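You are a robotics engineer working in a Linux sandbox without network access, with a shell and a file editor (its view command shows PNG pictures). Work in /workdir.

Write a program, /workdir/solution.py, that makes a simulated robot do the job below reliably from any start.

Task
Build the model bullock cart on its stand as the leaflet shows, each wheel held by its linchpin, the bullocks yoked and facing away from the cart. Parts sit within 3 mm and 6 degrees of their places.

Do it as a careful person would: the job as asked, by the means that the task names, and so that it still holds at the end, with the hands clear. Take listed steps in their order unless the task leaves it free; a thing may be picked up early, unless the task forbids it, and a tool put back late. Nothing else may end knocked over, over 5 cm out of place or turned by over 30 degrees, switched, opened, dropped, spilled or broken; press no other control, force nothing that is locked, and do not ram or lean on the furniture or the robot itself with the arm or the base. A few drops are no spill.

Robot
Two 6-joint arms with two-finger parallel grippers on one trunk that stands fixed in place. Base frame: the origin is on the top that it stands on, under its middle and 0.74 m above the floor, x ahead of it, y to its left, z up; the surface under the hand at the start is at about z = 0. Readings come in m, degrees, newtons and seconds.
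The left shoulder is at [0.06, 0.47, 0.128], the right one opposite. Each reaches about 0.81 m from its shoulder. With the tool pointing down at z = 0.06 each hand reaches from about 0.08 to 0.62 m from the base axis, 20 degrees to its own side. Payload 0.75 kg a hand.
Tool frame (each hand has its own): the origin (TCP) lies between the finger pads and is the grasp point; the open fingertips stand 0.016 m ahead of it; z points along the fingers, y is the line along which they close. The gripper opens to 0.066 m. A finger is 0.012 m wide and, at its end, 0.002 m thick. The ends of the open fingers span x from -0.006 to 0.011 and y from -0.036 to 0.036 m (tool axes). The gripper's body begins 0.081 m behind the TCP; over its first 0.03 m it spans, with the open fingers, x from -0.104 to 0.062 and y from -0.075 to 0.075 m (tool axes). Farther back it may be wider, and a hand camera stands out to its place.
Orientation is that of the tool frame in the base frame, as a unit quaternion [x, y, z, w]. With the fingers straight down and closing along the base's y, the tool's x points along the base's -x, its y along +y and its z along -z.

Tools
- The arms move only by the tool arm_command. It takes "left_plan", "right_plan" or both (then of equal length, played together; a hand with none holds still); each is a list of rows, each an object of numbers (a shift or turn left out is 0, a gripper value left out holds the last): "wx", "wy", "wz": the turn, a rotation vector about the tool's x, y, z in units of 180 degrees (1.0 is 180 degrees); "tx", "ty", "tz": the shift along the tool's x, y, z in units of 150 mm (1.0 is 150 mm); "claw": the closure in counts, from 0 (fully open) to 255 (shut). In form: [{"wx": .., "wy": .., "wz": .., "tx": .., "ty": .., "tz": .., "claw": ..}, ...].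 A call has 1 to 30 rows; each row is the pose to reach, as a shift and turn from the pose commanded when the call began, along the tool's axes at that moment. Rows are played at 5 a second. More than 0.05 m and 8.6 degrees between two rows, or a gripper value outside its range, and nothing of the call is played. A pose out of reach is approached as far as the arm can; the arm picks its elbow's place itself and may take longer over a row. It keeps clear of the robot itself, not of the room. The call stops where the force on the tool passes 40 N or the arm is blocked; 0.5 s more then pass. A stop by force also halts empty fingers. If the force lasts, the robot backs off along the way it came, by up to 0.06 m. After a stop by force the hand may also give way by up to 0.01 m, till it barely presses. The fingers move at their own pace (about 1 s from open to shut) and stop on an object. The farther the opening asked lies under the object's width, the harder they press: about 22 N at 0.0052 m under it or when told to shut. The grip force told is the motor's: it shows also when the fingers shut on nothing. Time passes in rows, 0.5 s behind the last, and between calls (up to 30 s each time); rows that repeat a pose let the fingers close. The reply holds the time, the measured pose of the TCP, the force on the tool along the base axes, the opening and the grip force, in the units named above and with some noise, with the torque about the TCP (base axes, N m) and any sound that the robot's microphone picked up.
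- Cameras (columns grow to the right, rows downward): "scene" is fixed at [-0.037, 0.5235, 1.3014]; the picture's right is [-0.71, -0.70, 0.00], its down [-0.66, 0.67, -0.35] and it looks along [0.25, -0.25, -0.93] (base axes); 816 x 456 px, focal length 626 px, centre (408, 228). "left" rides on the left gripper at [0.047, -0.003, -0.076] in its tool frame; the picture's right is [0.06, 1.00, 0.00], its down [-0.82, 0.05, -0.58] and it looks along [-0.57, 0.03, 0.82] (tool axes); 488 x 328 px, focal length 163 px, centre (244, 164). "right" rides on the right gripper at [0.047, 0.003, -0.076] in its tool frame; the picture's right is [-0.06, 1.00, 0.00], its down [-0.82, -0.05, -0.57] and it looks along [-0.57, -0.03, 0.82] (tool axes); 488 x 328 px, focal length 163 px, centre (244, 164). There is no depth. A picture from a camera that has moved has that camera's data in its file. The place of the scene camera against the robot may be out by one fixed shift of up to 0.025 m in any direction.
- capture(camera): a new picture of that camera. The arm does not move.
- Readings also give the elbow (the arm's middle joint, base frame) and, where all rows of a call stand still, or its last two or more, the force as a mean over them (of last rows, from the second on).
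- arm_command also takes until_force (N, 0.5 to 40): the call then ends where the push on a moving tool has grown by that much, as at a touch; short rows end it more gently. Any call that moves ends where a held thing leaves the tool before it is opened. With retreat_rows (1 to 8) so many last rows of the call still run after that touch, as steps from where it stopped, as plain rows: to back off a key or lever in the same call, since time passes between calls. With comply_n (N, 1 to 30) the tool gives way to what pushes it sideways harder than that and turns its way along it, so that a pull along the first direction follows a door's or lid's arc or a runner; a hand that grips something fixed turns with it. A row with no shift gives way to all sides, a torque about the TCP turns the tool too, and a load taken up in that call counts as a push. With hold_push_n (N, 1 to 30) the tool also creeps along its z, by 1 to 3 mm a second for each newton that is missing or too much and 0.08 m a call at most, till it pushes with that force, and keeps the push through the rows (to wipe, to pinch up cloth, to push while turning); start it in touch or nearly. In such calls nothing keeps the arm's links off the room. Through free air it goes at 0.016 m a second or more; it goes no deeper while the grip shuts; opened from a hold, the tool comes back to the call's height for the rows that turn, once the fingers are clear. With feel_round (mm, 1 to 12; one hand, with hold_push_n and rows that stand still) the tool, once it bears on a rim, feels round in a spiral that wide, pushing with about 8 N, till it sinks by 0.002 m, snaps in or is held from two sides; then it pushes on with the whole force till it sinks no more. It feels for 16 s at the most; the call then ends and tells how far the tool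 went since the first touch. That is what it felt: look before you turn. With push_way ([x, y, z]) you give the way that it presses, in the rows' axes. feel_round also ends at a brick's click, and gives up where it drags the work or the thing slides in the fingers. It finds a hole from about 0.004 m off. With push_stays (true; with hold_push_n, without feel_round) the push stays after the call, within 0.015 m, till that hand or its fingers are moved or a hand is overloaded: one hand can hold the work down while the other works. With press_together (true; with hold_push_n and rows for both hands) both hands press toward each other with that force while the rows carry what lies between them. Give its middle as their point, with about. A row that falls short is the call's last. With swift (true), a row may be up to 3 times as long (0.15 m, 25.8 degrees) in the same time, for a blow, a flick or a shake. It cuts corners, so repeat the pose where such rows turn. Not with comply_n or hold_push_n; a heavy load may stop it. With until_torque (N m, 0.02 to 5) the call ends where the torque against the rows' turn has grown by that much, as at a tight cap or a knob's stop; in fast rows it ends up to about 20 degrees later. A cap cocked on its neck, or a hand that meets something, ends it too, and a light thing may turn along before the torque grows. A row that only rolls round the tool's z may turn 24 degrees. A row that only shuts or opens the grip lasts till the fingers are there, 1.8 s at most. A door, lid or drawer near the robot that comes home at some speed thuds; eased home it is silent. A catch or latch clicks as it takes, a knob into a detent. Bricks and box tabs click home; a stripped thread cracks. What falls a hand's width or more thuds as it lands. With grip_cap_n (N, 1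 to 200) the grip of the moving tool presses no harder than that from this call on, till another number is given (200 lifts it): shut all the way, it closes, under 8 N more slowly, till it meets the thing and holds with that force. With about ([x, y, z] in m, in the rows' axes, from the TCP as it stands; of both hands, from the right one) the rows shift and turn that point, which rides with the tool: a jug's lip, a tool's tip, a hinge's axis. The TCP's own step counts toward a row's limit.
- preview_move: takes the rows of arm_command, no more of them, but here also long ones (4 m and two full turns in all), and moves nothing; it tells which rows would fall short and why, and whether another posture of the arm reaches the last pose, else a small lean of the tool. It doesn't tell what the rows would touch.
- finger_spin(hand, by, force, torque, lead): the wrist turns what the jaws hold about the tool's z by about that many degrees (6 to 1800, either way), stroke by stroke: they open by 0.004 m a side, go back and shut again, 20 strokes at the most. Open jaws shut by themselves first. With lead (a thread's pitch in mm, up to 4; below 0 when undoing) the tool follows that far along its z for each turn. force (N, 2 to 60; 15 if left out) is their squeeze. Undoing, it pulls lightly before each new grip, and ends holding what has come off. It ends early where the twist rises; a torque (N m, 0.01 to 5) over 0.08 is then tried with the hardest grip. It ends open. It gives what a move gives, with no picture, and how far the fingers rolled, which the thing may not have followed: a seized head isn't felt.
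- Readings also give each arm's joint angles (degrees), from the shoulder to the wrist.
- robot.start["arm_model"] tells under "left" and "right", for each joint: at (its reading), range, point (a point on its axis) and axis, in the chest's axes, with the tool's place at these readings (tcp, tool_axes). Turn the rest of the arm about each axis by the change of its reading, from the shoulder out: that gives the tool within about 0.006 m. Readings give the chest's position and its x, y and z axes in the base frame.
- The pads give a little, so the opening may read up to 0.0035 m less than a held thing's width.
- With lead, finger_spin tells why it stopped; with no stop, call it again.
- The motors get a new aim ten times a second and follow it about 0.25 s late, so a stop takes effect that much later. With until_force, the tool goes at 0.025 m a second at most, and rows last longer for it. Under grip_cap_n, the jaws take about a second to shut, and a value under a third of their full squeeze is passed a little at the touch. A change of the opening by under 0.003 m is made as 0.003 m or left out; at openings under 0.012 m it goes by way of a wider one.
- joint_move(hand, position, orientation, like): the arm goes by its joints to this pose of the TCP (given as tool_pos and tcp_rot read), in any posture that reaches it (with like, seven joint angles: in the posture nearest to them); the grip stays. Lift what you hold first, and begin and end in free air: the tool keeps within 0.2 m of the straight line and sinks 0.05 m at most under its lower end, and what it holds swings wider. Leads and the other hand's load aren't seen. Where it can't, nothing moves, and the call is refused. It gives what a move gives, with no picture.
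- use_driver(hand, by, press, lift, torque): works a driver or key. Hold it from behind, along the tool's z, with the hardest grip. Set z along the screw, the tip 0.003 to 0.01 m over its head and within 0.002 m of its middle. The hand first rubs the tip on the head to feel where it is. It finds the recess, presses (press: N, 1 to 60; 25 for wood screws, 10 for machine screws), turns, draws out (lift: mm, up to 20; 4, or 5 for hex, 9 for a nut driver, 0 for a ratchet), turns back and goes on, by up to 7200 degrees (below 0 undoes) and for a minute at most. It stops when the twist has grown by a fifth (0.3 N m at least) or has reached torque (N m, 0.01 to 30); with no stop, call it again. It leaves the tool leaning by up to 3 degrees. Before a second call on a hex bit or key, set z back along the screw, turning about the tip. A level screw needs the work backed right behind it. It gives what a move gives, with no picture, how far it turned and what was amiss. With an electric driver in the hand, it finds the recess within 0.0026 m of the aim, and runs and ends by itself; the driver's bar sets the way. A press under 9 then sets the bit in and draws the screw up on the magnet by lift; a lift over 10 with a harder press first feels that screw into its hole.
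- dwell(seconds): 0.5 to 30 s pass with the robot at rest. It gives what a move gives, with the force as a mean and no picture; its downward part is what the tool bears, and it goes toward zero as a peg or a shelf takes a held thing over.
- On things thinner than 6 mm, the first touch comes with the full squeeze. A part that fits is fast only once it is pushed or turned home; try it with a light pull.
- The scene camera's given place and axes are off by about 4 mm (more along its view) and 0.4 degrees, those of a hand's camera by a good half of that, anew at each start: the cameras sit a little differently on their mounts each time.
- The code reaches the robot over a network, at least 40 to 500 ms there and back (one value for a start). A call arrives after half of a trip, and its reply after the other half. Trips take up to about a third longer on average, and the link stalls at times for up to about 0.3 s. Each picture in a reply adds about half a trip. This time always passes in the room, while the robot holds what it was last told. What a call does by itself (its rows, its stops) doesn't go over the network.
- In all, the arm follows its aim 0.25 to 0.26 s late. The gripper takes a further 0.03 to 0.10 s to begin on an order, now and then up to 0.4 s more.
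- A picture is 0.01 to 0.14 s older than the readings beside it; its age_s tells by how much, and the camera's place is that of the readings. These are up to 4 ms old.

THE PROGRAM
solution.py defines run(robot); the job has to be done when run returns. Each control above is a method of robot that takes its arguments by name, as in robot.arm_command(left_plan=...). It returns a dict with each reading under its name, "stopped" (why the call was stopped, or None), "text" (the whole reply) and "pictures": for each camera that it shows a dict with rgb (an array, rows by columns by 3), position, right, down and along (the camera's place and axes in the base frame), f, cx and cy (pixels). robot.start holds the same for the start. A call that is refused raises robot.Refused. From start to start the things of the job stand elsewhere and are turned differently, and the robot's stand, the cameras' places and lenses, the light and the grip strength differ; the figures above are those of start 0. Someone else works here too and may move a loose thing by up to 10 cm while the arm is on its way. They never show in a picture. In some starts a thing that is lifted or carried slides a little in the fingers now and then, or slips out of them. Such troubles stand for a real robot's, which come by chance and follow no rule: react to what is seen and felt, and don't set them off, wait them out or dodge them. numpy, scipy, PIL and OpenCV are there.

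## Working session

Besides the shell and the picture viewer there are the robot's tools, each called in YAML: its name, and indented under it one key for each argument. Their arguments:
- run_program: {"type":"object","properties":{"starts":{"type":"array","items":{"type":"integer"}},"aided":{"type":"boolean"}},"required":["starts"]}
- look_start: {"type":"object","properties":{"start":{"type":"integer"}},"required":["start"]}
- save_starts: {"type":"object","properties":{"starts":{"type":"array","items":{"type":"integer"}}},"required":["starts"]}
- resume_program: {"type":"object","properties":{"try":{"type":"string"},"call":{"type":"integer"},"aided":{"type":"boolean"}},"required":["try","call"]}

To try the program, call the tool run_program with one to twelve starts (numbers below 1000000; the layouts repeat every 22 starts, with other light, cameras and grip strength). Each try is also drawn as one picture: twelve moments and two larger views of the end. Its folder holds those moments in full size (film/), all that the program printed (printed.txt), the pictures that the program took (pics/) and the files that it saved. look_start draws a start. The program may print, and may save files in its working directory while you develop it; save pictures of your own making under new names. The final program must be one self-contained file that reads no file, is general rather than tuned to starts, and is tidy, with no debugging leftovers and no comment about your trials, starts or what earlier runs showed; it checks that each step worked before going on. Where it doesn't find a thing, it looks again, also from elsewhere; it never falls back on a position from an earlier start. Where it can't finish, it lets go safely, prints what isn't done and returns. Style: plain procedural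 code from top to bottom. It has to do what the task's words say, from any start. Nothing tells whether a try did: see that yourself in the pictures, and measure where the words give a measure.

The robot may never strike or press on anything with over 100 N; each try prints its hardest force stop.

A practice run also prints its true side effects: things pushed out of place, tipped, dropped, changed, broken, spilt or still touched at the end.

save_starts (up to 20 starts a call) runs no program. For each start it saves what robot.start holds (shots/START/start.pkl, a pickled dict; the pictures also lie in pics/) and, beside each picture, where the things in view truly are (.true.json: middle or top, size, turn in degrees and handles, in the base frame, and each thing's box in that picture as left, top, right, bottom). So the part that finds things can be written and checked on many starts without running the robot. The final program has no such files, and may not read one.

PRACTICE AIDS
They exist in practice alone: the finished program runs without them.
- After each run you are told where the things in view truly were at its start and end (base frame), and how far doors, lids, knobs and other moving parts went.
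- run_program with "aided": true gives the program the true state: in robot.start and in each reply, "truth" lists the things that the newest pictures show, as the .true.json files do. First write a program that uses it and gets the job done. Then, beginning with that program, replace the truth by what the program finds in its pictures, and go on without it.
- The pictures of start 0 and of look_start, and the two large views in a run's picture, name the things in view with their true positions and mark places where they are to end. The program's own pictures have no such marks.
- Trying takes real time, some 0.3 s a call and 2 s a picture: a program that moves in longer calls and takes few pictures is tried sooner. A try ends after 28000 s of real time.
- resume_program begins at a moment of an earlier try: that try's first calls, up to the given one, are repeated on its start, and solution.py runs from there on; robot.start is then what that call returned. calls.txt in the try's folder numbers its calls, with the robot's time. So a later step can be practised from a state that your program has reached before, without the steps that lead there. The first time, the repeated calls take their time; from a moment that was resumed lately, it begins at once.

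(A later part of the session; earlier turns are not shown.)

```bash
cd /workdir; cat src/p3_edges.py src/p4_filter.py
```

```text
# ---------------------------------------------------------------- fitting a shape to a picture
# In this part a "pose" is that of a shape in the camera's frame.

CHANCE_MERIT = 0.35

# Ranges of hue (degrees), richness and brightness within which a pixel shows a paint.
# Richness is the saturation, raised toward yellow because glare shifts warm colours that way.
RED, DARK = ((-10, 12), (0.42, 9), (0.18, 2)), ((-999, 999), (-1, 0.5), (-1, 0.42))
PAINTS = {
    "red": [RED], "black": [DARK], "tyre": [RED, ((-999, 999), (-1, 0.55), (-1, 0.55))],
    "orange": [((10, 31), (0.62, 9), (0.3, 2)), ((17, 36), (0.38, 9), (0.88, 2))],
    "brass": [((23, 63), (0.65, 9), (0.14, 2))],
    "yellow": [((33, 66), (0.7, 9), (0.2, 2))],
    "green": [((85, 150), (0.6, 9), (0.12, 2))],
    "blue": [((210, 255), (0.5, 9), (0.12, 2))],
    "pink": [((-35, -8), (0.35, 9), (0.2, 2))],
    "pine": [((29, 90), (0.17, 0.7), (0.2, 2))],
    "brown": [((13, 34), (0.2, 0.8), (0.12, 2))],
    "white": [((-999, 999), (-1, 0.35), (0.42, 2))],
    "grey": [((-999, 999), (-1, 0.28), (0.15, 2))],
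}


@lru_cache(8)
def colour_levels(picture):
    hue, saturation, value = cv2.split(cv2.cvtColor(picture.rgb / 255, cv2.COLOR_RGB2HSV))
    hue = (hue + 80) % 360 - 80
    return hue, saturation * (1 + 0.05 * np.clip(hue - 30, 0, 30)), value


@lru_cache(80)
def likeness(picture, paint, blur):
    """For each pixel, how well its colour suits the paint, from 0 to 1."""
    if blur:
        return cv2.GaussianBlur(likeness(picture, paint, 0), (0, 0), blur)
    best = 0
    for ranges in PAINTS[paint]:
        like = 1
        for level, (low, high), soft in zip(colour_levels(picture), ranges, (6, 0.18, 0.12)):
            like = like * np.clip(0.5 + np.minimum(level - low, high - level) / soft, 0, 1)
        best = np.maximum(best, like)
    if paint == "brass":
        # A narrow glint beside brass is brass too.
        glint = cv2.morphologyEx(picture.rgb[..., 1], cv2.MORPH_TOPHAT, np.ones((9, 9)))
        best = np.maximum(best, np.clip(glint / 25 - 0.6, 0, 1) * cv2.dilate(best, np.ones((7, 7))))
    return best


@lru_cache(24)
def edge_maps(picture, blur):
    """For eight directions, one below the other, how near each pixel is to an edge that faces that way."""
    if blur:
        grown = cv2.dilate(edge_maps(picture, 0), np.ones((2 * blur - 1, 2 * blur - 1)))
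        return cv2.GaussianBlur(grown, (0, 0), 0.7 * blur)
    dx, dy = (cv2.Sobel(picture.rgb, -1, k, 1 - k, scale=0.057) for k in (1, 0))
    xx, xy, yy = (cv2.transform(product, np.ones((1, 3))) for product in (dx * dx, dx * dy, dy * dy))
    peak = cv2.dilate(xx + yy, np.ones((3, 3))) + 1e-3
    ways = np.array([(np.cos(a) ** 2, np.sin(2 * a), np.sin(a) ** 2) for a in np.arange(8) * np.pi / 8], np.float32)
    return np.vstack(np.tensordot(ways, [xx, xy, yy] / peak, 1) ** 2 * np.clip((peak**0.5 - 2) / 6, 0, 1))


def pixels(picture, points):
    return points[..., :2] / np.maximum(points[..., 2:], 1e-3) * picture.f + picture.centre


def in_frame(picture, uv, border=3):
    return ((uv > border) & (uv < np.array(picture.rgb.shape[1::-1]) - border)).all(-1)


def read_at(image, uv):
    return cv2.remap(image, uv.astype(np.float32), None, cv2.INTER_LINEAR, borderMode=cv2.BORDER_REPLICATE)


def crossing(solid, eye, rays, grown):
    """Where rays enter and leave a solid, as fractions of their length."""
    slope = rays @ solid.normals.T + 1e-13
    at = (solid.offsets + grown - solid.normals @ eye) / slope
    return np.where(slope < 0, at, -9).max(1), np.where(slope > 0, at, 9).min(1)


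def hidden(form, pose, points, halo=0.0):
    """Which points lie behind a shape, or within an angle of its outline."""
    eye, rays = -pose[:3, 3] @ pose[:3, :3], points @ pose[:3, :3]
    length, middles = norm(rays, axis=1), form.middles - eye
    distance, ahead = norm(middles, axis=1), unit(rays) @ middles.T
    grown = distance * halo if halo else np.full(len(distance), -0.15 * MM)
    nearest = np.clip(ahead, 0, length[:, None])
    close = distance**2 - 2 * nearest * ahead + nearest**2 < (form.radii + 2 * abs(grown)) ** 2
    behind = np.zeros(len(points), bool)
    for k in np.flatnonzero(close.any(0)):
        solid, i = form.solids[k], np.flatnonzero(close[:, k] & ~behind)
        enter, leave = crossing(solid, eye, rays[i], grown[k])
        leave = np.minimum(leave, 1 - (0.2 * MM + 3 * max(grown[k], 0)) / length[i])
        hit = (enter < leave) & (leave > 0)
        for hole in solid.holes:
            opens, closes = crossing(hole, eye, rays[i], abs(grown[k]) + 0.01 * MM)
            hit &= (opens > enter) | (closes < leave)
        behind[i[hit]] = True
    return behind


def outline(picture, form, pose, blockers):
    """Points, some pixels apart, along the edges of a shape that the camera sees."""
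    step = 1.5 if form.radius < 0.03 else 2.5
    to_eye = -pose[:3, 3] @ pose[:3, :3] - form.starts
    seen_a, seen_b = (to_eye * form.face_a).sum(1) > 0, (to_eye * form.face_b).sum(1) > 0
    rim = seen_a != seen_b
    starts, ends = apply(pose, form.starts), apply(pose, form.ends)
    edge = np.flatnonzero((rim | (form.kind != SMOOTH) & seen_a) & (np.maximum(starts[:, 2], ends[:, 2]) > 0.02))
    a, b = starts[edge], ends[edge]
    cut = a + (b - a) * ((0.02 - a[:, 2:]) / (b[:, 2:] - a[:, 2:] + 1e-12))
    a, b = np.where(a[:, 2:] < 0.02, cut, a), np.where(b[:, 2:] < 0.02, cut, b)
    run = pixels(picture, b) - pixels(picture, a)
    marks = np.r_[0, np.cumsum(norm(run, axis=1))]
    along = np.arange(step / 2, marks[-1], step)
    i = np.searchsorted(marks, along) - 1
    part = ((along - marks[i]) / (marks[i + 1] - marks[i]))[:, None]
    points = a[i] + (b - a)[i] * part * a[i, 2:] / (part * a[i, 2:] + (1 - part) * b[i, 2:])
    keep = np.flatnonzero(in_frame(picture, pixels(picture, points)))
    keep = keep[~hidden(form, pose, points[keep])]
    for other, where in blockers:
        keep = keep[~hidden(other, where, points[keep], 1.5 / picture.f)]
    points, edge, normal = points[keep], edge[i[keep]], unit(run[i[keep]])[:, ::-1] * (1, -1)
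    slope = np.c_[normal, -(normal * points[:, :2]).sum(1) / points[:, 2]] * picture.f / points[:, 2:]
    slope = slope @ pose[:3, :3]
    outward = np.where((slope * (form.face_a + form.face_b)[edge]).sum(1) < 0, -1, 1)[:, None]
    slope = np.c_[slope, np.cross(apply(inv(pose), points), slope)] * outward
    uv, normal, outer = pixels(picture, points), normal * outward, rim[edge]
    beyond = np.c_[(uv + 2 * normal - picture.centre) / picture.f, np.ones(len(uv))]
    outer[outer] = ~hidden(form, pose, beyond[outer])
    return Record(points=points, uv=uv, normal=normal, slope=slope, rim=rim[edge], outer=outer,
                  paint=form.paint[edge], edge=edge, weight=np.where(outer | (form.kind[edge] == MOUTH), 1, 0.3))


def across(edges, offsets, aside=0.0):
    """Pixel positions on lines across the edges."""
    start = edges.uv + aside * edges.normal[:, ::-1] * (1, -1)
    return start[:, None] + np.asarray(offsets)[:, None] * edges.normal[:, None]


def paint_merit(picture, edges, uv, blur=0):
    """How well the colours on either side of each edge point would suit it at some pixel positions."""
    merit, step = np.full(uv.shape[:2], 0.7), edges.normal[:, None] * (1.5 + 0.6 * blur)
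    for paint in PAINTS.keys() & set(edges.paint):
        i = edges.paint == paint
        inside, outside = (read_at(likeness(picture, paint, 0.6 * blur), uv[i] + s * step[i]) for s in (-1, 1))
        merit[i] = np.where(edges.outer[i, None], inside * (1 - 0.9 * outside), 0.8 * np.maximum(inside, outside))
    return merit


def merits(picture, edges, poses, blur):
    """How well an outline lies on the picture after each of some motions in the camera's frame."""
    uv = pixels(picture, np.einsum("kij,nj->nki", poses[:, :3, :3], edges.points, optimize=True) + poses[:, :3, 3])
    layer = np.rint(np.arctan2(*edges.normal.T[::-1]) / np.pi * 8) % 8
    sharp = read_at(edge_maps(picture, blur), uv + np.outer(layer, (0, len(picture.rgb)))[:, None])
    colour = paint_merit(picture, edges, uv, blur)
    merit = np.where(in_frame(picture, uv, 0), 0.3 * sharp + 0.4 * sharp * colour + 0.3 * colour, 0.3)
    return np.average(merit, 0, edges.weight)


def motions(pose, about, twists):
    """Twists of a shape about one of its points, as motions in the camera's frame."""
    moves = np.tile(frame(), (len(twists), 1, 1))
    moves[:, :3, :3], moves[:, :3, 3] = Rotation.from_rotvec(twists[:, 3:]).as_matrix(), twists[:, :3]
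    return pose @ frame(about) @ moves @ inv(pose @ frame(about))


def thinned(edges, count):
    step = len(edges.uv) // count + 1
    return Record(**{name: column[::step] for name, column in vars(edges).items()})


def rough_fits(picture, form, pose, doubt, blockers):
    """A few poses within the doubt that suit the picture, from a search that narrows step by step."""
    carry, chance = adjoint(frame(-form.middle)), np.random.default_rng(0)
    root = np.linalg.cholesky(carry @ doubt @ carry.T + 1e-14 * np.eye(6))
    first = outline(picture, form, pose, blockers)
    to_pixels = first.slope @ inv(carry) @ root
    wide = np.percentile(norm(to_pixels, axis=1), 75)
    leaders, size = [np.zeros(6)], 1.15
    for stage in range(int(np.clip(np.log2(wide + 0.1) + 2, 2, 6))):
        blur, found = int(np.clip(size * wide / 5, 1, 5)), []
        for leader in leaders:
            start = motions(pose, form.middle, leader[None] @ root.T)[0]
            edges = outline(picture, form, start @ pose, blockers) if stage else first
            if len(edges.uv) < 8:
                continue
            share, edges = min(edges.weight.sum() / first.weight.sum(), 1.25), thinned(edges, 110)
            tries = leader + chance.normal(size=(240 if stage else 1500, 6)) * size
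            for _ in range(2):
                moves = motions(pose, form.middle, tries @ root.T) @ inv(start)
                score = 70 * share * (merits(picture, edges, moves, blur) - CHANCE_MERIT) - 0.5 * (tries**2).sum(1)
                order = np.argsort(-score)[:len(tries) // 20]
                found += zip(score[order], tries[order])
                tries = np.repeat(tries[order], 12, 0) + chance.normal(size=(12 * len(order), 6)) * size * 0.35
        leaders = []
        for _, candidate in sorted(found, key=lambda pair: -pair[0]):
            if all(np.std(to_pixels @ (candidate - other)) > max(0.35 * size * wide, 1) for other in leaders):
                leaders.append(candidate)
            if len(leaders) >= (5 if size * wide > 4 else 3):
                break
        size *= 0.5
    return [move @ pose for move in motions(pose, form.middle, np.reshape(leaders, (-1, 6)) @ root.T)]


def match_edges(picture, edges, reach):
    """For each edge point, how far off the picture's edge is and how far that can be trusted."""
    offsets = np.arange(-reach - 1, reach + 1.01, 0.25)
    light = sum(read_at(picture.light, across(edges, offsets, aside)) for aside in (-1, 0, 1)) / 3
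    change = norm((light[:, 4:] - light[:, :-4]) * 116 * (light.mean(1, keepdims=True) + 0.004) ** -0.55, axis=2)
    offsets, before, here, after = offsets[3:-3], change[:, :-2], change[:, 1:-1], change[:, 2:]
    colour = 0.4 + 0.6 * paint_merit(picture, edges, across(edges, offsets))
    merit = ((here >= before) & (here > after)) * np.minimum(here, 25) ** 0.7 * colour * np.exp(-((offsets / reach) ** 2))
    at = np.arange(len(merit)), merit.argmax(1)
    bend = np.minimum(before[at] - 2 * here[at] + after[at], -1e-6)
    trust = np.clip((here[at] - 3) / 9, 0, 1) * (merit[at] > 0)
    return offsets[at[1]] + 0.125 * (before[at] - after[at]) / bend, trust, colour[at]


def crowded(edges):
    """Edge points with a second edge so close beside them that the two blur into one."""
    i, j = cKDTree(edges.uv).query_pairs(3, output_type="ndarray").T
    apart = abs(((edges.uv[i] - edges.uv[j]) * edges.normal[i]).sum(1))
    twin = (abs((edges.normal[i] * edges.normal[j]).sum(1)) > 0.93) & (apart > 0.5) & (apart < 2.3)
    return np.isin(np.arange(len(edges.uv)), np.r_[i[twin], j[twin]])


def fine_fit(picture, form, pose, expected, doubt, blockers):
    """Least-squares fit of the edges: the pose, its normal equations and how well it is borne out."""
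    prior = np.diag(np.full(7, 1 / 0.25**2))
    prior[:6, :6] = inv(doubt + 1e-14 * np.eye(6))
    for reach in (3.5, 2.2, 1.5):
        edges = outline(picture, form, pose, blockers)
        if len(edges.uv) < 12:
            return None
        error, trust, colour = match_edges(picture, edges, reach)
        base = trust * colour * np.where(crowded(edges), 0.3, 2) * np.where(edges.rim, 1, 0.5)
        # The seventh unknown is how much fatter the outline looks than it is.
        slope, step = np.c_[edges.slope, edges.rim], np.zeros(7)
        pull = prior @ np.r_[to_twist(inv(expected) @ pose), 0]
        for scale in np.array([2, 1.4, 1, 1]) * reach / 3.2:
            weighted = slope.T * base / (1 + ((error - slope @ step) / scale) ** 2) ** 2
            step = np.linalg.solve(weighted @ slope + prior, weighted @ error - pull)
        anchor, pose = pose, pose @ from_twist(step[:6])
    matrix, vector = weighted @ slope, weighted @ error
    share = matrix[:6, 6] / (matrix[6, 6] + prior[6, 6])
    edges.good = (trust > 0.25) & (abs(error - slope @ step) < 0.8)
    colour = paint_merit(picture, edges, edges.uv[:, None])[:, 0]
    close = np.minimum(2 * trust, 1) / (1 + ((error - slope @ step) / 0.7) ** 4)
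    return Record(pose=pose, anchor=anchor, edges=edges, count=int(edges.good.sum()),
                  matrix=matrix[:6, :6] - np.outer(share, matrix[6, :6]), vector=vector[:6] - share * vector[6],
                  support=np.average(edges.good, weights=edges.weight),
                  merit=np.average(0.4 * close + 0.4 * close * colour + 0.2 * colour, weights=edges.weight))


# ---------------------------------------------------------------- what is where
# One Kalman filter holds the pose of every body (hands, cameras, things) and the errors of the
# joint readings. A body's pose is kept in the frame of its parent: a hand, the stand or none.

world = Record()
WOBBLE = spread(0.3, 0.12)


def new_states(doubt):
    size = len(world.doubt)
    world.doubt = np.pad(world.doubt, (0, 6))
    world.doubt[size:, size:] = doubt
    return slice(size, size + 6)


def new_body(name, form, pose, doubt, parent=None):
    body = Record(name=name, form=form, pose=pose, parent=parent, slot=new_states(doubt),
                  side=None, known=True, misses=0)
    world.bodies.append(body)
    return body


def locate(body):
    """A body's pose in the base frame, and its twist per unit of each state of the filter."""
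    above, slope = locate(body.parent) if body.parent else (frame(), np.zeros((6, len(world.doubt))))
    if body.side:
        above = tool_at(body.side, body.joints + body.offsets)
        slope[:, body.offset_slot] = jacobian(body.side, body.joints + body.offsets)
    slope = adjoint(inv(body.pose)) @ slope
    slope[:, body.slot] += np.eye(6)
    return above @ body.pose, slope


def place_of(body):
    return locate(body)[0]


def relative(base, body):
    """As locate, but in the frame of another body."""
    (base_pose, base_slope), (pose, slope) = locate(base), locate(body)
    pose = inv(base_pose) @ pose
    return pose, slope - adjoint(inv(pose)) @ base_slope


def shift_states(change):
    for body in world.bodies:
        body.pose = body.pose @ from_twist(change[body.slot])
        if body.side:
            body.offsets = body.offsets + change[body.offset_slot]


def blend(measure, matrix, vector):
    """Takes in normal equations for a twist; measure() gives that twist and its slope."""
    done = np.zeros(len(world.doubt))
    for _ in range(3):
        twist, slope = measure()
        gain = world.doubt @ slope.T @ inv(np.eye(6) + matrix @ slope @ world.doubt @ slope.T)
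        change = gain @ (vector + matrix @ (slope @ done - twist))
        shift_states(change - done)
        done = change
    doubt = world.doubt - gain @ matrix @ slope @ world.doubt
    world.doubt = (doubt + doubt.T) / 2


def own_doubt(body, doubt, about):
    """A doubt that is given in the frame about, in the body's own frame."""
    carry = adjoint(inv(place_of(body)) @ about)
    return carry @ doubt @ carry.T


def loosen(body, doubt):
    world.doubt[body.slot, body.slot] += doubt


def attach(body, parent):
    """Makes a body, where it is now, ride with a new parent."""
    body.pose, slope = relative(parent, body) if parent else locate(body)
    body.parent = parent
    carry = np.eye(len(world.doubt))
    carry[body.slot] = slope
    world.doubt = carry @ world.doubt @ carry.T


def set_joints(arm, joints):
    """New readings. The part of their error that depends on the posture fades into a new one."""
    kept = np.exp(-abs(joints - arm.joints).sum() / 1.0 - 0.01)
    arm.joints, arm.pose = joints, from_twist(kept * to_twist(arm.pose))
    world.doubt[arm.slot] *= kept
    world.doubt[:, arm.slot] *= kept
    world.doubt[arm.slot, arm.slot] += (1 - kept**2) * WOBBLE


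def take_fit(picture, body, fit):
    """Takes a fit into the filter, trusting it no further than the model and the lens allow."""
    middle = fit.edges.points.mean(0)
    distance = norm(middle) / MM
    sight = frame(middle, Rotation.align_vectors([middle], [Z])[0].as_matrix())
    carry = adjoint(inv(fit.anchor) @ sight)
    floor = carry @ spread(distance * np.array([6e-4, 6e-4, 2e-3]), 0.08) @ carry.T
    weight = 1 / (1 + fit.count / 300)
    soften = inv(np.eye(6) + weight * fit.matrix @ floor) * weight

    def measure():
        pose, slope = relative(picture.arm.camera, body)
        return to_twist(inv(fit.anchor) @ pose), slope

    blend(measure, soften @ fit.matrix, soften @ fit.vector)


def blockers_in(picture, but):
    """The shapes, with their poses in the camera's frame, that may hide the body but."""
    view = inv(place_of(picture.arm.camera))
    return [(body.form, view @ place_of(body)) for body in world.bodies
            if body.form and body.known and body is not but]


def best_fit(picture, form, expected, doubt, blockers):
    """The best fit of a shape within a doubt, or None if too little of it would be in view."""
    edges = outline(picture, form, expected, blockers)
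    if len(edges.uv) < 10:
        return None
    wide = np.percentile(((edges.slope @ doubt) * edges.slope).sum(1), 90) ** 0.5
    starts = [expected] * int(wide < 3) + (rough_fits(picture, form, expected, doubt, blockers) if wide > 0.8 else [])
    fits = [fit for fit in (fine_fit(picture, form, start, expected, doubt, blockers) for start in starts) if fit]
    for fit in fits:
        off = to_twist(inv(expected @ frame(form.middle)) @ fit.pose @ frame(form.middle))
        off = adjoint(frame(form.middle)) @ off
        fit.surprise = off @ np.linalg.solve(doubt + spread(0.1, 0.05), off)
        fit.score = (fit.merit - CHANCE_MERIT) * min(fit.edges.weight.sum() / edges.weight.sum(), 1.25)
        fit.score -= fit.surprise / 300
        fit.evidence = (fit.merit - CHANCE_MERIT) * fit.edges.weight.sum() ** 0.5 - 1
    return max(fits, key=lambda fit: fit.score, default=None)


def fit_body(picture, body, extra=0):
    """Fits a body near where the filter expects it, give or take an extra doubt."""
    expected, slope = relative(picture.arm.camera, body)
    return best_fit(picture, body.form, expected, slope @ world.doubt @ slope.T + extra, blockers_in(picture, body))
```

```bash
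cd /workdir; cat src/p5_motion.py src/p6_looking.py
```

```text
# ---------------------------------------------------------------- room and reach

# The robot's trunk stops each waist at the side where it stands.
LIMITS = {"left": np.array([[-75, -95, -58, -165, 14, -170], [150, 64, 84, 165, 121, 170]]) * DEG,
          "right": np.array([[-150, -95, -58, -165, 14, -170], [75, 64, 84, 165, 121, 170]]) * DEG}
ROOMY, CLUTTER = 25 * MM, 60 * MM


def strain(arm, tools):
    """A cost for each tool pose that grows near the arm's limits and is infinite beyond them."""
    q = joints_at(arm.side, tools) - arm.offsets
    spare = np.minimum(q - LIMITS[arm.side][0], LIMITS[arm.side][1] - q)
    cost = 0.6 * np.exp(-np.maximum(spare, 0) / (8 * DEG)).sum(-1) + 0.15 * q[..., 3] ** 2
    return np.where((spare < 0).any(-1), np.inf, cost)


def moved(pose, cover):
    return np.c_[apply(pose, cover[:, :3]), cover[:, 3]]


def link_balls(side, q):
    """Balls along the upper arm and the forearm."""
    points = linkage(side, q)[1]
    middles = np.vstack([np.linspace(points[1], points[2], 9)[3:], np.linspace(points[2], points[4], 9)])
    return np.c_[middles, np.full(len(middles), 38 * MM)]


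def load_balls(arm, gap=None):
    """Balls that cover the hand and what it holds, in the tool's frame."""
    hand = hand_balls(arm.gap if gap is None else gap)
    return np.vstack([hand, moved(arm.held.pose, arm.held.cover)]) if arm.held else hand


def obstacles(but=None, arm=None):
    """The things that no hand holds, the arms' bases and an arm with its next poses, as points and as slabs."""
    covers = [moved(place_of(body), body.cover) for body in world.things
              if body.known and body is not but and body.parent not in world.arms and body.form is not BOARD]
    covers += [moved(frame(shoulder * (1, 1, 0)), BASE_BALLS) for shoulder in SHOULDER.values()]
    points = [cover[:, :3] for cover in covers]
    if arm:
        links = link_balls(arm.side, arm.joints + arm.offsets)
        shell = surface_points(egg((0, 0, 0), (38, 38, 38)), 15) * MM
        points.append((links[:, None, :3] + shell).reshape(-1, 3))
        points += [apply(tool, load_balls(arm)[:, :3]) for tool in [place_of(arm)] + arm.bound_for]
    return Record(tree=cKDTree(np.vstack(points), balanced_tree=False, compact_nodes=False),
                  slabs=[(inv(place_of(mark)), mark.form.solids[0]) for mark in world.landmarks if mark.known])


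def clearances(scene, poses, cover, floor=0.0, clutter=-1.0):
    """How far, up to ROOMY, some balls are at each pose from the obstacles, a floor and clutter beside the boards."""
    points = cover[:, :3] @ poses[..., :3, :3].swapaxes(-1, -2) + poses[..., None, :3, 3]
    apart = scene.tree.query(points, distance_upper_bound=ROOMY + cover[:, 3].max())[0]
    for inward, slab in scene.slabs:
        apart = np.minimum(apart, (apply(inward, points) @ slab.normals.T - slab.offsets).max(-1))
    beside = (points[..., 1] < world.span[0]) | (points[..., 1] > world.span[1])
    height = points[..., 2] - np.where(beside, max(floor, clutter), floor)
    return np.minimum(np.minimum(apart, height) - cover[:, 3], ROOMY)


def room(scene, poses, cover, floor=0.0):
    """The least clearance at each pose for a move that need not go near anything."""
    return clearances(scene, poses, cover, max(floor, world.floor), CLUTTER).min(-1)


# ---------------------------------------------------------------- moving an arm
# A soft joint droops under its load and trails its command by some slack. It stops at the same
# place again only if it arrives the same way, so fine moves end with a run-up of the joints.

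RUN_UP = np.array([1.0, 2.0, 1.6, 1.8, 1.8, 1.8]) * DEG
MOST_LAG = 0.9 * DEG
SHOULDER_ONLY = np.eye(6)[1]
FULL_GAP = 66 * MM


class Setback(Exception):
    """A step that did not work out and may be tried again."""


class Defeat(Exception):
    """Something that keeps the job from being finished."""


def softness(arm, q):
    """Each joint's droop and slack in this posture, from the levers of the hand and the elbow."""
    tool, points, directions = linkage(arm.side, q)
    levers = (np.cross(apply(tool, -0.12 * Z) - points, -Z) * directions).sum(1)
    elbow = np.cross(points[2] - points[1], -Z) @ directions[1]
    droop = levers * (0, 1.97, 1.46, 5.3, 2.4, 0) + 1.04 * elbow * SHOULDER_ONLY
    slack = abs(levers) * (0, 1.72, 0.2, 1.2, 0.4, 0) + (0.125, 0.01, 0.34, 0.134, 0.19, 0.18)
    return droop * DEG, slack * DEG


def take_readings(reply):
    for arm in world.arms:
        axes = Rotation.from_quat(reply[arm.side + "_tcp_rot"]).as_matrix()
        joints = joints_at(arm.side, frame(reply[arm.side + "_tool_pos"], axes))
        if abs(joints - arm.joints).max() > 0:
            set_joints(arm, joints)
        arm.gap = max(reply[arm.side + "_finger_gap"], 0)
        arm.form = hand_shape(arm.gap)


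def plan_for(arm, path, gap):
    """The argument that takes an arm through some commanded joint angles."""
    back = inv(tool_at(arm.side, arm.command))
    claw = {} if gap is None else {"claw": int(np.clip(round(255 * (1 - gap / FULL_GAP)), 0, 255))}
    twists = [to_twist(back @ tool_at(arm.side, q)) / np.repeat([0.15, np.pi], 3) for q in path]
    return {arm.side + "_plan": [dict(zip(("tx", "ty", "tz", "wx", "wy", "wz"), t.tolist()), **claw) for t in twists]}


def play(arm, corners, gap=None, **options):
    """Commands a row, or more for a long step, for each set of joint angles. Tells whether all were played."""
    path = [q for a, b in zip([arm.command, *corners], corners) for q in steps_between(arm, a, b, 0.04, 7.7 * DEG)]
    for first in range(0, len(path), 30):
        piece = path[first:first + 30]
        try:
            reply = world.robot.arm_command(**plan_for(arm, piece, gap), **options)
        except world.robot.Refused:
            return False
        take_readings(reply)
        arm.command = piece[-1]
        if reply["stopped"] or "out of reach" in reply["text"]:
            renew_command(arm)
            return False
    return True


def renew_command(arm):
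    """Commands the arm anew, in absolute terms, to about where it is."""
    arm.command = command_for(arm, arm.joints)
    tool = tool_at(arm.side, arm.command)
    with suppress(world.robot.Refused):
        take_readings(world.robot.joint_move(hand=arm.side, position=tool[:3, 3].tolist(),
                                             orientation=Rotation.from_matrix(tool[:3, :3]).as_quat().tolist()))


def readings_for(arm, tool):
    """The joint readings at which the tool truly has this pose."""
    return joints_at(arm.side, tool @ inv(arm.pose)) - arm.offsets


def command_for(arm, readings, ways=0):
    """The command at which the joints stop at these readings when they arrive in these directions."""
    droop, slack = softness(arm, np.reshape(readings, (-1, 6))[-1])
    return readings - droop - arm.lag.mean(0) + ways * (slack + (arm.lag[1] - arm.lag[0]) / 2)


def allowed(arm, tool, gap):
    """Asks the robot whether it would let the hand have this pose."""
    path = [command_for(arm, readings_for(arm, tool))]
    return "no clear posture" not in world.robot.preview_move(**plan_for(arm, path, gap))["text"]


def set_gap(arm, gap, rows=4, **options):
    """Works the fingers, with the arm no longer pushing in any direction."""
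    play(arm, [command_for(arm, arm.joints)] * rows, gap, **options)


def tools_along(arm, path):
    return np.array([tool_at(arm.side, q + arm.offsets) for q in path])


def steps_between(arm, start, end, length, angle):
    """Joint angles from start (left out) to end, in tool steps of about this length and angle at most."""
    tools = tools_along(arm, np.linspace(start, end, 9))
    steps = np.array([to_twist(inv(a) @ b) for a, b in zip(tools, tools[1:])])
    count = 8 * max(norm(steps[:, :3], axis=1).max() / length, norm(steps[:, 3:], axis=1).max() / angle)
    return list(np.linspace(start, end, int(count) + 2)[1:])


def route_is_clear(arm, scene, corners):
    """Whether a path keeps clear; near its ends it may be as tight as they are."""
    if np.isinf(strain(arm, tools_along(arm, corners[1:]))).any():
        return False
    path = corners[:1] + [q for a, b in zip(corners, corners[1:]) for q in steps_between(arm, a, b, 0.015, 5 * DEG)]
    tools, cover = tools_along(arm, path), load_balls(arm)
    from_ends = norm(tools[:, None, :3, 3] - tools[[0, -1], :3, 3], axis=2)
    for floors in ((), (world.floor, CLUTTER)):
        clear = clearances(scene, tools, cover, *floors).min(-1)
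        if (clear < np.minimum((clear[[0, -1]] - 3 * MM + 0.15 * from_ends).min(1), 18 * MM)).any():
            return False
    return room(scene, frame(), np.vstack([link_balls(arm.side, q + arm.offsets) for q in path[1::3]])) > 0


def travel(arm, tool):
    """Goes to a pose round the obstacles, to within the joints' slack."""
    scene, chance = obstacles(arm=arm.other), world.chance
    here, goal = place_of(arm), readings_for(arm, tool)
    for attempt in range(60):
        corners = [arm.joints]
        for end in (here, tool)[:2 * (attempt > 0)]:
            aside = chance.normal(size=3) * 0.03 * (attempt > 8) - end[:3, 2] * 0.04 * (attempt % 2 == 0)
            corners.append(readings_for(arm, frame(aside + Z * 0.018 * (attempt % 9 + 1)) @ end))
        if attempt > 20:
            corners.insert(2, readings_for(arm, arm.home) + chance.normal(size=6) * 0.15)
        corners = corners[:1] + list(np.clip(corners[1:] + [goal], *(LIMITS[arm.side] + [[1e-4], [-1e-4]])))
        if route_is_clear(arm, scene, corners[:-1] + [goal]):
            break
    else:
        raise Setback("no clear way for the %s arm" % arm.side)
    arm.lag = arm.lag * np.exp(-abs(goal - arm.joints).max() / (25 * DEG))
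    path = [arm.command]
    for corner in corners[1:]:
        path += steps_between(arm, path[-1], command_for(arm, corner), 0.03 if arm.held else 0.04, 7.5 * DEG)
        path.append(path[-1])
    if not play(arm, path[1:]):
        raise Setback("the %s arm was stopped on its way" % arm.side)


def park(arm):
    if norm(place_of(arm)[:3, 3] - arm.home[:3, 3]) > 0.03:
        travel(arm, arm.home)
        renew_command(arm)


def travel_to_any(arm, tools):
    for tool in tools:
        with suppress(Setback):
            travel(arm, tool)
            return True
    return False


def line_between(arm, start, end, step=5 * MM):
    """Joint readings along a straight line of tool poses. Joints that would hardly turn are kept still."""
    twist = to_twist(inv(start) @ end)
    parts = np.linspace(0, 1, int(max(norm(twist[:3]) / step, norm(twist[3:]) / (3 * DEG))) + 2)
    line = np.array([readings_for(arm, start @ from_twist(twist * part)) for part in parts])
    return np.where(np.ptp(line, axis=0) < 0.12 * DEG, line[-1], line)


def follow(arm, line):
    """Moves along a line of readings, taking up the slack of each joint just before it is to turn."""
    ways = np.sign(np.diff(line, axis=0))
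    commands = list(command_for(arm, line, np.vstack([ways, ways[-1]])))
    return play(arm, commands + commands[-1:])


def shift(arm, way):
    """Moves the hand straight by a short way in the base frame."""
    here = place_of(arm)
    return follow(arm, line_between(arm, here, frame(way) @ here))


def dip(arm, tool):
    """The turn of the shoulder alone that lowers the tool by a millimetre."""
    return SHOULDER_ONLY * MM / norm((tool[:3, 3] - SHOULDER[arm.side])[:2])


def off_line(arm, line, points, along, joints=None):
    """How far some points of the hand are from the end of a line, with a weight for the way along it."""
    joints = arm.joints if joints is None else joints
    here, before, end = (apply(tool_at(arm.side, q), points) for q in (joints, line[-2], line[-1]))
    way = unit(end - before)
    return norm(here - end - (1 - along) * way * ((here - end) * way).sum(1, keepdims=True), axis=1).max()


def settle(arm, line, points, along, tolerance, rounds=8):
    """Runs up along a line of readings, and again, until some points of the hand end within the tolerance."""
    still, slack = np.ptp(line, axis=0) == 0, softness(arm, line[-1])[1]
    ways = np.where(still, 1, np.sign(line[-1] - line[-2]))
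    for attempt in range(rounds):
        shares = [off_line(arm, line, points, along, line[-1] + error) for error in np.diag(arm.joints - line[-1])]
        again = ~still | (np.array(shares) > 0.4 * tolerance)
        aims = command_for(arm, line, ways)
        aims[2:] -= 0.7 * slack * still
        path = steps_between(arm, arm.command, aims[0] - ways * 2 * slack, 0.015, 6 * DEG)
        path += [aims[0] - ways * RUN_UP * part for part in (1, 1, 0.5)] + list(aims) + [aims[-1]]
        if not play(arm, np.where(again, path, arm.command)):
            raise Setback("the %s arm was stopped near its goal" % arm.side)
        error = np.clip(arm.joints - line[-1], -1.5 * DEG, 1.5 * DEG) * again
        arm.lag = arm.lag + error / (1 + 0.7 * attempt) * np.where([ways > 0, ways < 0], 1, 0.7)
        arm.lag = np.clip(arm.lag, -MOST_LAG, MOST_LAG)
        note("settle", attempt, off_line(arm, line, points, along) / MM, (arm.joints - line[-1]) / DEG, ways * again)
        if off_line(arm, line, points, along) < tolerance * (1 + 0.12 * attempt):
            break
        if attempt > 1 and off_line(arm, line, points, along) > 3.5 * MM:
            raise Setback("something is in the way of the %s hand" % arm.side)


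# ---------------------------------------------------------------- looking

MOUNTS = {"left": from_twist([0.04705, -0.0027, -0.0752, -0.48996, -0.46076, 1.45931]),
          "right": from_twist([0.04705, 0.0028, -0.0766, -0.46829, -0.49793, 1.57509])}
CLEAR_RAY = unit(np.array([-0.2, 0, 1]))


def upright(x, y, z, heading=0):
    """A tool pose with the fingers down."""
    return frame((x, y, z)) @ turn(Z, heading * DEG) @ turn(Y, np.pi)


def set_up(robot):
    world.robot, world.chance, world.doubt = robot, np.random.default_rng(1), np.zeros((0, 0))
    world.bodies, world.things, world.arms = [], [], []
    world.floor, world.span = 0, (-1, 1)
    for side, s in zip(SHOULDER, SIDES):
        arm = new_body(side, None, frame(), WOBBLE)
        arm.side, arm.held, arm.bound_for, arm.home = side, None, [], upright(0.27, 0.42 * s, 0.2)
        arm.joints, arm.offsets, arm.lag = np.zeros(6), np.zeros(6), np.zeros((2, 6))
        arm.offset_slot = new_states(np.diag((np.array([1.5, 1, 1, 4, 1.2, 1.5]) * DEG) ** 2))
        arm.camera = new_body(side + " camera", None, MOUNTS[side], spread(2, 0.3), arm)
        world.arms.append(arm)
    take_readings(robot.start)
    for arm, other in zip(world.arms, world.arms[::-1]):
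        arm.other = other
        renew_command(arm)
        arm.lens = as_picture(arm, robot.start["pictures"][arm.side])


def new_thing(name, form, twins=(frame(),), rests=[(0, 0, 0)]):
    body = new_body(name, form, frame(), spread(1, 1))
    body.known, body.cover, body.twins = False, skin(form), np.array(twins)
    body.rests = resting_poses(form, body.twins, rests)
    world.things.append(body)
    return body


def put(body, pose, doubt, parent=None):
    """Forgets where a thing was and takes it to be at this pose, with a doubt given in the base's axes."""
    world.doubt[body.slot], world.doubt[:, body.slot] = 0, 0
    body.pose, body.parent, body.known = pose, parent, True
    loosen(body, own_doubt(body, doubt, frame(middle_of(body))))


def postures():
    return [(arm.joints, arm.form) for arm in world.arms]


def as_picture(arm, shot):
    rgb = shot["rgb"].astype(np.float32)
    return Record(arm=arm, postures=postures(), rgb=rgb, light=(rgb / 255) ** 2.2, f=shot["f"],
                  centre=np.array([shot["cx"], shot["cy"]]) - 0.5)


def take_picture(arm):
    return as_picture(arm, world.robot.capture(camera=arm.side)["pictures"][arm.side])


def own_hand(arm):
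    """The hand as it blocks the view of its own camera."""
    return arm.form, inv(arm.camera.pose)


def middle_of(body):
    return apply(place_of(body), body.form.middle)


def share_in_view(picture, body):
    """The share of a body that is in the picture and not behind the fingers."""
    points = apply(relative(picture.arm.camera, body)[0], body.cover[::7, :3])
    return (in_frame(picture, pixels(picture, points)) & ~hidden(*own_hand(picture.arm), points)).mean()


SLID, JOGGED, SLIPPED = spread((2.5, 2.5, 0), (0, 0, 1.2)), spread(1.5, 3), spread((1.3, 0.4, 1.3), (1.3, 4, 1.3))


def likely_shift(body):
    """The doubt of a body that was disturbed. A held one mostly slides down between the pads."""
    if body.parent in world.arms:
        tool = place_of(body.parent)
        down = np.r_[tool[2, :3] * (1, 0, 1) * 2 * MM, 0, 0, 0]
        return own_doubt(body, SLIPPED + np.outer(down, down), tool @ frame((TIP - 5 * Z) * MM))
    return own_doubt(body, SLID if body in world.landmarks else JOGGED, frame(middle_of(body)))


def disturb(body, size):
    loosen(body, likely_shift(body) * size**2)


def is_sound(fit):
    return bool(fit.count >= 15 and fit.surprise < 45 and fit.support > max(0.5, 0.48 - 0.55 * fit.evidence))


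def outdoes(fit, other):
    """Whether a fit from farther afield is so much better that the body must have moved."""
    margin = 0.025 + 0.4 / len(fit.edges.uv) ** 0.5
    return fit.score > other.score + margin and (fit.support > other.support + 0.03 or not is_sound(other))


def see(picture, body, enough=0.93):
    """Fits a body, farther afield till enough of its outline is borne out, and takes that in. None: not in view."""
    best, extra = None, 0
    for wider in (0, 1, 3.5):
        fit = fit_body(picture, body, likely_shift(body) * wider**2)
        if fit and (not best or outdoes(fit, best)):
            best, extra = fit, likely_shift(body) * wider**2
        if not best or is_sound(best) * (1 if best.merit > 0.72 else best.support) >= enough:
            break
    good = best and is_sound(best)
    log_fit(picture, body, best, good, extra)
    if good:
        loosen(body, extra)
        take_fit(picture, body, best)
        body.misses = 0
    elif best and best.edges.weight.sum() > 40:
        body.misses += 1
    return good


def placed_picture(arm, body):
    """A new picture for a body, with the camera placed by the landmarks and by the hand that holds the body."""
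    picture = take_picture(arm)
    for mark in world.landmarks + [world.bed] * world.bed.done:
        if mark.known and mark is not body:
            see(picture, mark, 0.6 if mark.form is BOARD else 0.85)
    if body is arm.other.held:
        see(picture, arm.other, 0)
    return picture


def look(arm, body, enough=0.93):
    return see(placed_picture(arm, body), body, enough)


def views_of(arm, point, distances, steepest, flattest):
    """Tool poses, the easiest first, from which the camera looks past the fingers at a point."""
    chance, count = world.chance, 2500
    angles = np.c_[chance.uniform(0, 360, count), 180 - chance.uniform(steepest, flattest, count),
                   chance.uniform(0, 360, count)]
    tools = np.tile(frame(), (count, 1, 1))
    tools[:, :3, :3] = Rotation.from_euler("ZYZ", angles, degrees=True).as_matrix()
    seen_at = arm.camera.pose[:3, 3] + CLEAR_RAY * chance.uniform(*distances, (count, 1))
    tools[:, :3, 3] = point - (tools[:, :3, :3] @ seen_at[..., None])[..., 0]
    costs = strain(arm, tools) + 0.25 * abs(joints_at(arm.side, tools) - arm.joints).max(1)
    costs[norm((tools[:, :3, 3] - SHOULDER[arm.side])[:, :2], axis=1) < 0.17] = np.inf
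    order = np.argsort(costs)[:min(200, np.isfinite(costs).sum())]
    scene = obstacles(arm=arm.other if arm.other.held else None)
    order = order[room(scene, tools[order], load_balls(arm), 0.02) > 16 * MM]
    return tools[order], costs[order]


def view_gain(arm, tool, body, ahead):
    """How much a picture from this pose would tell of a body, once that and its holder have moved ahead."""
    view = inv(tool @ arm.camera.pose)
    others = [other for other in world.things if other.known and other is not body]
    blockers = [own_hand(arm)] + [(other.form, view @ place_of(other)) for other in others]
    if arm.other.held:
        blockers.append((arm.other.form, view @ ahead @ place_of(arm.other)))
    edges = outline(arm.lens, body.form, view @ ahead @ place_of(body), blockers)
    weight = edges.weight.copy()
    for other in set(others) & set(world.parts) - {getattr(body, "base", None)}:
        weight[hidden(other.form, view @ place_of(other), edges.points * 3)] *= 0.15
    doubt = world.doubt[body.slot, body.slot] + 0.03 * likely_shift(body)
    return np.linalg.slogdet(np.eye(6) + 5 * doubt @ (edges.slope.T * weight) @ edges.slope)[1]


def good_views(arm, body, distances, ahead=frame()):
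    """The tool poses from which an empty hand's camera would learn most about a body."""
    tools, costs = (column[:45] for column in views_of(arm, apply(ahead, middle_of(body)), distances, 10, 100))
    gains = np.array([view_gain(arm, tool, body, ahead) for tool in tools])
    useful = np.flatnonzero(gains > 2)
    note("views", arm.side, body.name, len(useful), len(tools), float(gains.max(initial=0)), distances)
    return tools[useful[np.argsort(1.5 * costs[useful] - gains[useful])[:3]]]


def free_arms(point):
    """The arms that hold nothing, the nearest to a point first."""
    return sorted((arm for arm in world.arms if not arm.held), key=lambda arm: norm(point - SHOULDER[arm.side]))


def view_of(body):
    """A picture of a body from a good place, if a free hand can get to one."""
    near = 0.1 + 0.5 * body.form.radius
    for distances, arm in itertools.product(((near, near + 0.06), (0.2, 0.3)), free_arms(middle_of(body))):
        tools = good_views(arm, body, distances)
        if len(tools) and not arm.other.held:
            park(arm.other)
        if travel_to_any(arm, tools):
            return placed_picture(arm, body)
    return None


def inspect(body):
    """Looks at a body from a good place. Tells whether it was seen."""
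    picture = view_of(body)
    return picture and see(picture, body)


def vagueness(body, base, points):
    """The largest standard deviation of some points of a body against a base."""
    slopes = [adjoint(frame(-point))[:3] @ relative(base, body)[1] for point in points]
    return max(np.linalg.eigvalsh(slope @ world.doubt @ slope.T)[-1] for slope in slopes) ** 0.5
```

```bash
cd /workdir; cat src/p6x_search.py
```

```text
# ---------------------------------------------------------------- finding things

WORK_AREA = np.array([(0.08, -0.34), (0.56, 0.72)])
SPOTS = np.array([(x, y, 0.02) for k, y in enumerate(np.linspace(-0.22, 0.62, 7)) for x in (0.21, 0.38)[::(-1) ** k]])
# The boards raise or sink what lies on them by about this much from a middle height.
SUPPORT = 10 * MM


def resting_poses(form, twins, rests):
    """The distinct ways in which a shape may lie on a level top, with its middle over the origin."""
    poses = []
    for rest, spin in itertools.product(rests, ROUND):
        axes = spin @ from_twist(np.r_[0, 0, 0, rest] * DEG)
        if all(abs((axes @ twins - other)[:, :3, :3]).max((1, 2)).min() > 0.01 for other in poses):
            poses.append(frame(-apply(axes, form.middle) * (1, 1, 0) - apply(axes, form.corners)[:, 2].min() * Z) @ axes)
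    return poses


def rays_through(picture, uv):
    return np.c_[(uv - picture.centre) / picture.f, np.ones(len(uv))]


def places_by_colour(picture, body, height, size):
    """Places at a height that the picture shows near the body's chief colour, where nothing known has it."""
    camera = place_of(picture.arm.camera)
    mask = likeness(picture, body.form.solids[0].paint, 0.7) > 0.5
    rays = rays_through(picture, np.c_[columns, rows])
    ways = rays @ camera[:3, :3].T
    reach = (camera[2, 3] / np.maximum(-ways[:, 2], 0.01))[:, None]
    spots = (camera[:3, 3] + ways * reach)[:, :2]
    free = np.flatnonzero(((spots > WORK_AREA[0] - 0.05) & (spots < WORK_AREA[1] + 0.05)).all(1))
    for other in world.arms + world.things:
        if other.known and (other.form is body.form or other not in world.landmarks):
            free = free[~hidden(other.form, inv(camera) @ place_of(other), (rays * reach)[free], 2.5 / picture.f)]
    mask = np.zeros(mask.shape, np.uint8)
    mask[rows[free], columns[free]] = 1
    step = int(np.clip(size / 9, 1, 6))
    rows, columns = np.nonzero(cv2.dilate(mask, np.ones((int(0.7 * size) | 1,) * 2))[::step, ::step])
    ways = unit(rays_through(picture, step * np.c_[columns, rows])) @ camera[:3, :3].T
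    places = camera[:3, 3] + ways * ((camera[2, 3] - height) / np.maximum(-ways[:, 2], 0.01))[:, None]
    near = norm(places - camera[:3, 3], axis=1) < 0.3 + 4 * body.form.radius
    return places[near & ((places[:, :2] > WORK_AREA[0]) & (places[:, :2] < WORK_AREA[1])).all(1)]


def sightings(picture, body):
    """A few poses, well apart, at which a picture may show a thing at rest."""
    camera, form, found = place_of(picture.arm.camera), body.form, []
    view, size = inv(camera), picture.f * form.radius / camera[2, 3]
    blur, floor = int(np.clip(size / 12 + 0.5, 1, 5)), SUPPORT * (body in world.parts)
    heights = np.round([apply(rest, form.middle)[2] for rest in body.rests], 3)
    for height in set(heights):
        places = places_by_colour(picture, body, floor + height, size) - height * Z
        cells = np.unique(np.round(unit(places - camera[:3, 3])[:, :2] / 0.35), axis=0, return_inverse=True)[1].ravel()
        for cell, rest in itertools.product(set(cells), np.array(body.rests)[heights == height]):
            here = places[cells == cell]
            edges = outline(picture, form, view @ frame(here.mean(0)) @ rest, [own_hand(picture.arm)])
            if len(edges.uv) > 15:
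                moves = np.tile(frame(), (len(here), 1, 1))
                moves[:, :3, 3] = (here - here.mean(0)) @ camera[:3, :3]
                scores = (merits(picture, thinned(edges, 100), moves, blur) - CHANCE_MERIT) * edges.weight.sum() ** 0.25
                found += [(scores[k], frame(here[k]) @ rest) for k in np.argsort(-scores)[:3]]
    poses = []
    for score, pose in sorted(found, key=lambda pair: -pair[0]):
        corners = form.corners[::len(form.corners) // 8]
        if all(norm(apply(pose, corners) - apply(other, corners), axis=1).max() > 0.45 * form.radius for other in poses):
            poses.append(pose)
        if len(poses) == 5:
            break
    return poses


def recall(postures):
    """Puts the arms, in thought, as they were when a picture was taken."""
    for arm, (joints, form) in zip(world.arms, postures):
        set_joints(arm, joints)
        arm.form = form


def put_at_rest(body, pose, lean, mm, degrees):
    tilt, sunk = (lean, 0.7 * SUPPORT / MM) if body in world.parts else (0.05, 0.3)
    put(body, pose, spread((mm, mm, sunk), (tilt, tilt, degrees)))


@lru_cache(300)
def guesses(picture, body, lean):
    """The best sightings of a thing in a picture, each with its fit."""
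    recall(picture.postures)
    found = []
    for pose in sightings(picture, body):
        put_at_rest(body, pose, lean, 3 + 0.04 * body.form.radius / MM, 6)
        fit = fit_body(picture, body) if share_in_view(picture, body) > 0.55 else None
        if fit and fit.evidence > -0.4:
            found.append(Record(picture=picture, pose=pose, fit=fit, promise=fit.evidence * fit.merit + 1))
    return sorted(found, key=lambda guess: -guess.promise)[:3]


def try_out(body, guess, pictures, lean):
    """Takes a guess for true and follows it through the other pictures. Gives the evidence of each."""
    recall(guess.picture.postures)
    put_at_rest(body, guess.pose, lean, 40, 20)
    take_fit(guess.picture, body, guess.fit)
    loose, evidence, shown = body in world.parts, [guess.fit.evidence], []
    for picture in pictures:
        recall(picture.postures)
        share, distance = share_in_view(picture, body), norm(middle_of(body) - place_of(picture.arm.camera)[:3, 3])
        if picture is not guess.picture and share > (0.6 if loose else 0.3) and distance < 0.3 + 3 * body.form.radius:
            shown.append((distance / share, picture))
    for _, picture in sorted(shown, key=lambda pair: pair[0])[:4 if loose else 11]:
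        recall(picture.postures)
        fit = fit_body(picture, body)
        if fit:
            evidence.append(fit.evidence)
            if is_sound(fit) and (loose or fit.merit > 0.6):
                take_fit(picture, body, fit)
    log_try(body, guess, evidence)
    return np.array(evidence)


def beliefs():
    return world.doubt.copy(), [dict(vars(body)) for body in world.bodies]


def believe(doubt, bodies):
    world.doubt = doubt.copy()
    for body, values in zip(world.bodies, bodies):
        vars(body).update(values)


def is_double(body):
    """Whether a thing has been put where another one of its kind is."""
    for other in world.things:
        if other.form is body.form and other.known and other is not body:
            apart = cKDTree(body.cover[:, :3]).query(apply(relative(body, other)[0], other.cover[:, :3]))[0]
            return (apart < 2.5 * MM + 0.03 * body.form.radius).mean() > 0.3
    return False


def identify(body, pictures, lean):
    """Puts a thing where some pictures bear out that it is. Failing that, gives the places worth a closer look."""
    now, before, trials = postures(), beliefs(), []
    found = [guess for picture in pictures for guess in guesses(picture, body, lean)]
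    for guess in sorted(found, key=lambda guess: -guess.promise)[:8 if body in world.parts else 4]:
        believe(*before)
        evidence = try_out(body, guess, pictures, lean) - 9 * is_double(body)
        guess.promise = 0.85 * min(guess.promise, evidence.sum() + 1)
        trials.append(Record(evidence=evidence, place=middle_of(body), beliefs=beliefs()))
    trials.sort(key=lambda trial: -trial.evidence.sum())
    best = np.sort(trials[0].evidence)[::-1] if trials else []
    sure = len(best) > 1 and best[0] > 1 and best[1] > 0.5 and best.mean() > 0.4
    believe(*(trials[0].beliefs if sure else before))
    body.known = sure
    note("identify", body.name, body.known, best, trials[0].place / MM if trials else "")
    recall(now)
    return [trial.place for trial in trials if trial.evidence.sum() > 0]


def pictures_of(point, arms, distance):
    """A picture of a point from above, with the first of some arms that gets there."""
    for arm in arms:
        with suppress(Setback):
            tools = views_of(arm, point, (distance, distance + 0.04), 0, 40)[0][:25]
            if len(tools):
                park(arm.other)
            if travel_to_any(arm, world.chance.permutation(tools)[:3]):
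                return [take_picture(arm)]
    return []


def keep_above_the_unknown():
    heights = [apply(rest, body.form.corners)[:, 2].max() for body in world.landmarks + world.parts
               for rest in body.rests if not body.known]
    world.floor = max(heights, default=0) + SUPPORT


def find(body, pictures):
    """Looks from ever more places, adding to the pictures, until a thing is found."""
    body.known, looked, last = False, [-9 * Z], np.clip(middle_of(body), (*WORK_AREA[0], 0), (*WORK_AREA[1], 0.05))
    keep_above_the_unknown()
    for attempt in range(60):
        hunches = identify(body, pictures, 2 if attempt < 25 else 12)
        if body.known:
            break
        hunches = [hunch for hunch in hunches if (norm(looked - hunch, axis=1) < 0.02).sum() < 3]
        if hunches and attempt % 4 < 3:
            point, distance = hunches[0], world.floor + 0.1
        else:
            spots = np.vstack([last, SPOTS])
            visits = (norm(spots[:, None] - looked, axis=2) < 1e-6).sum(1)
            point, distance = spots[np.argmin(0.3 * visits + norm(spots - last, axis=1))], 0.2
        looked.append(point)
        pictures += pictures_of(point, free_arms(point), distance)
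    world.floor, body.misses = 0, 0
    if not body.known:
        raise Defeat("the %s is nowhere to be seen" % body.name)


def survey():
    """Looks over the table with both hands and finds the stand, the boards and the parts."""
    keep_above_the_unknown()
    pictures = []
    for arm in world.arms:
        for gap in (20 * MM, FULL_GAP):
            set_gap(arm, gap)
            picture = take_picture(arm)
            see(picture, arm, 0)
        pictures.append(picture)
    left, right = world.arms
    for arm, spots in ((right, SPOTS[SPOTS[:, 1] < 0.25][::-1]), (left, SPOTS[SPOTS[:, 1] > 0.05])):
        for spot in spots:
            pictures += pictures_of(spot, [arm], 0.23)
    for body in world.landmarks:
        find(body, pictures)
    # The leaflet leans away behind all three, and other things lie to either side of them.
    corners = np.vstack([apply(place_of(body), body.form.corners) for body in world.landmarks])
    world.span = corners[:, 1].min() - 0.02, corners[:, 1].max() + 0.06
    put(world.leaflet, frame((corners[:, 0].max() + 0.01, middle_of(world.stand)[1], 0)), spread(1, 1))
    for part in sorted(world.parts, key=lambda part: -part.form.radius):
        find(part, pictures)
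```

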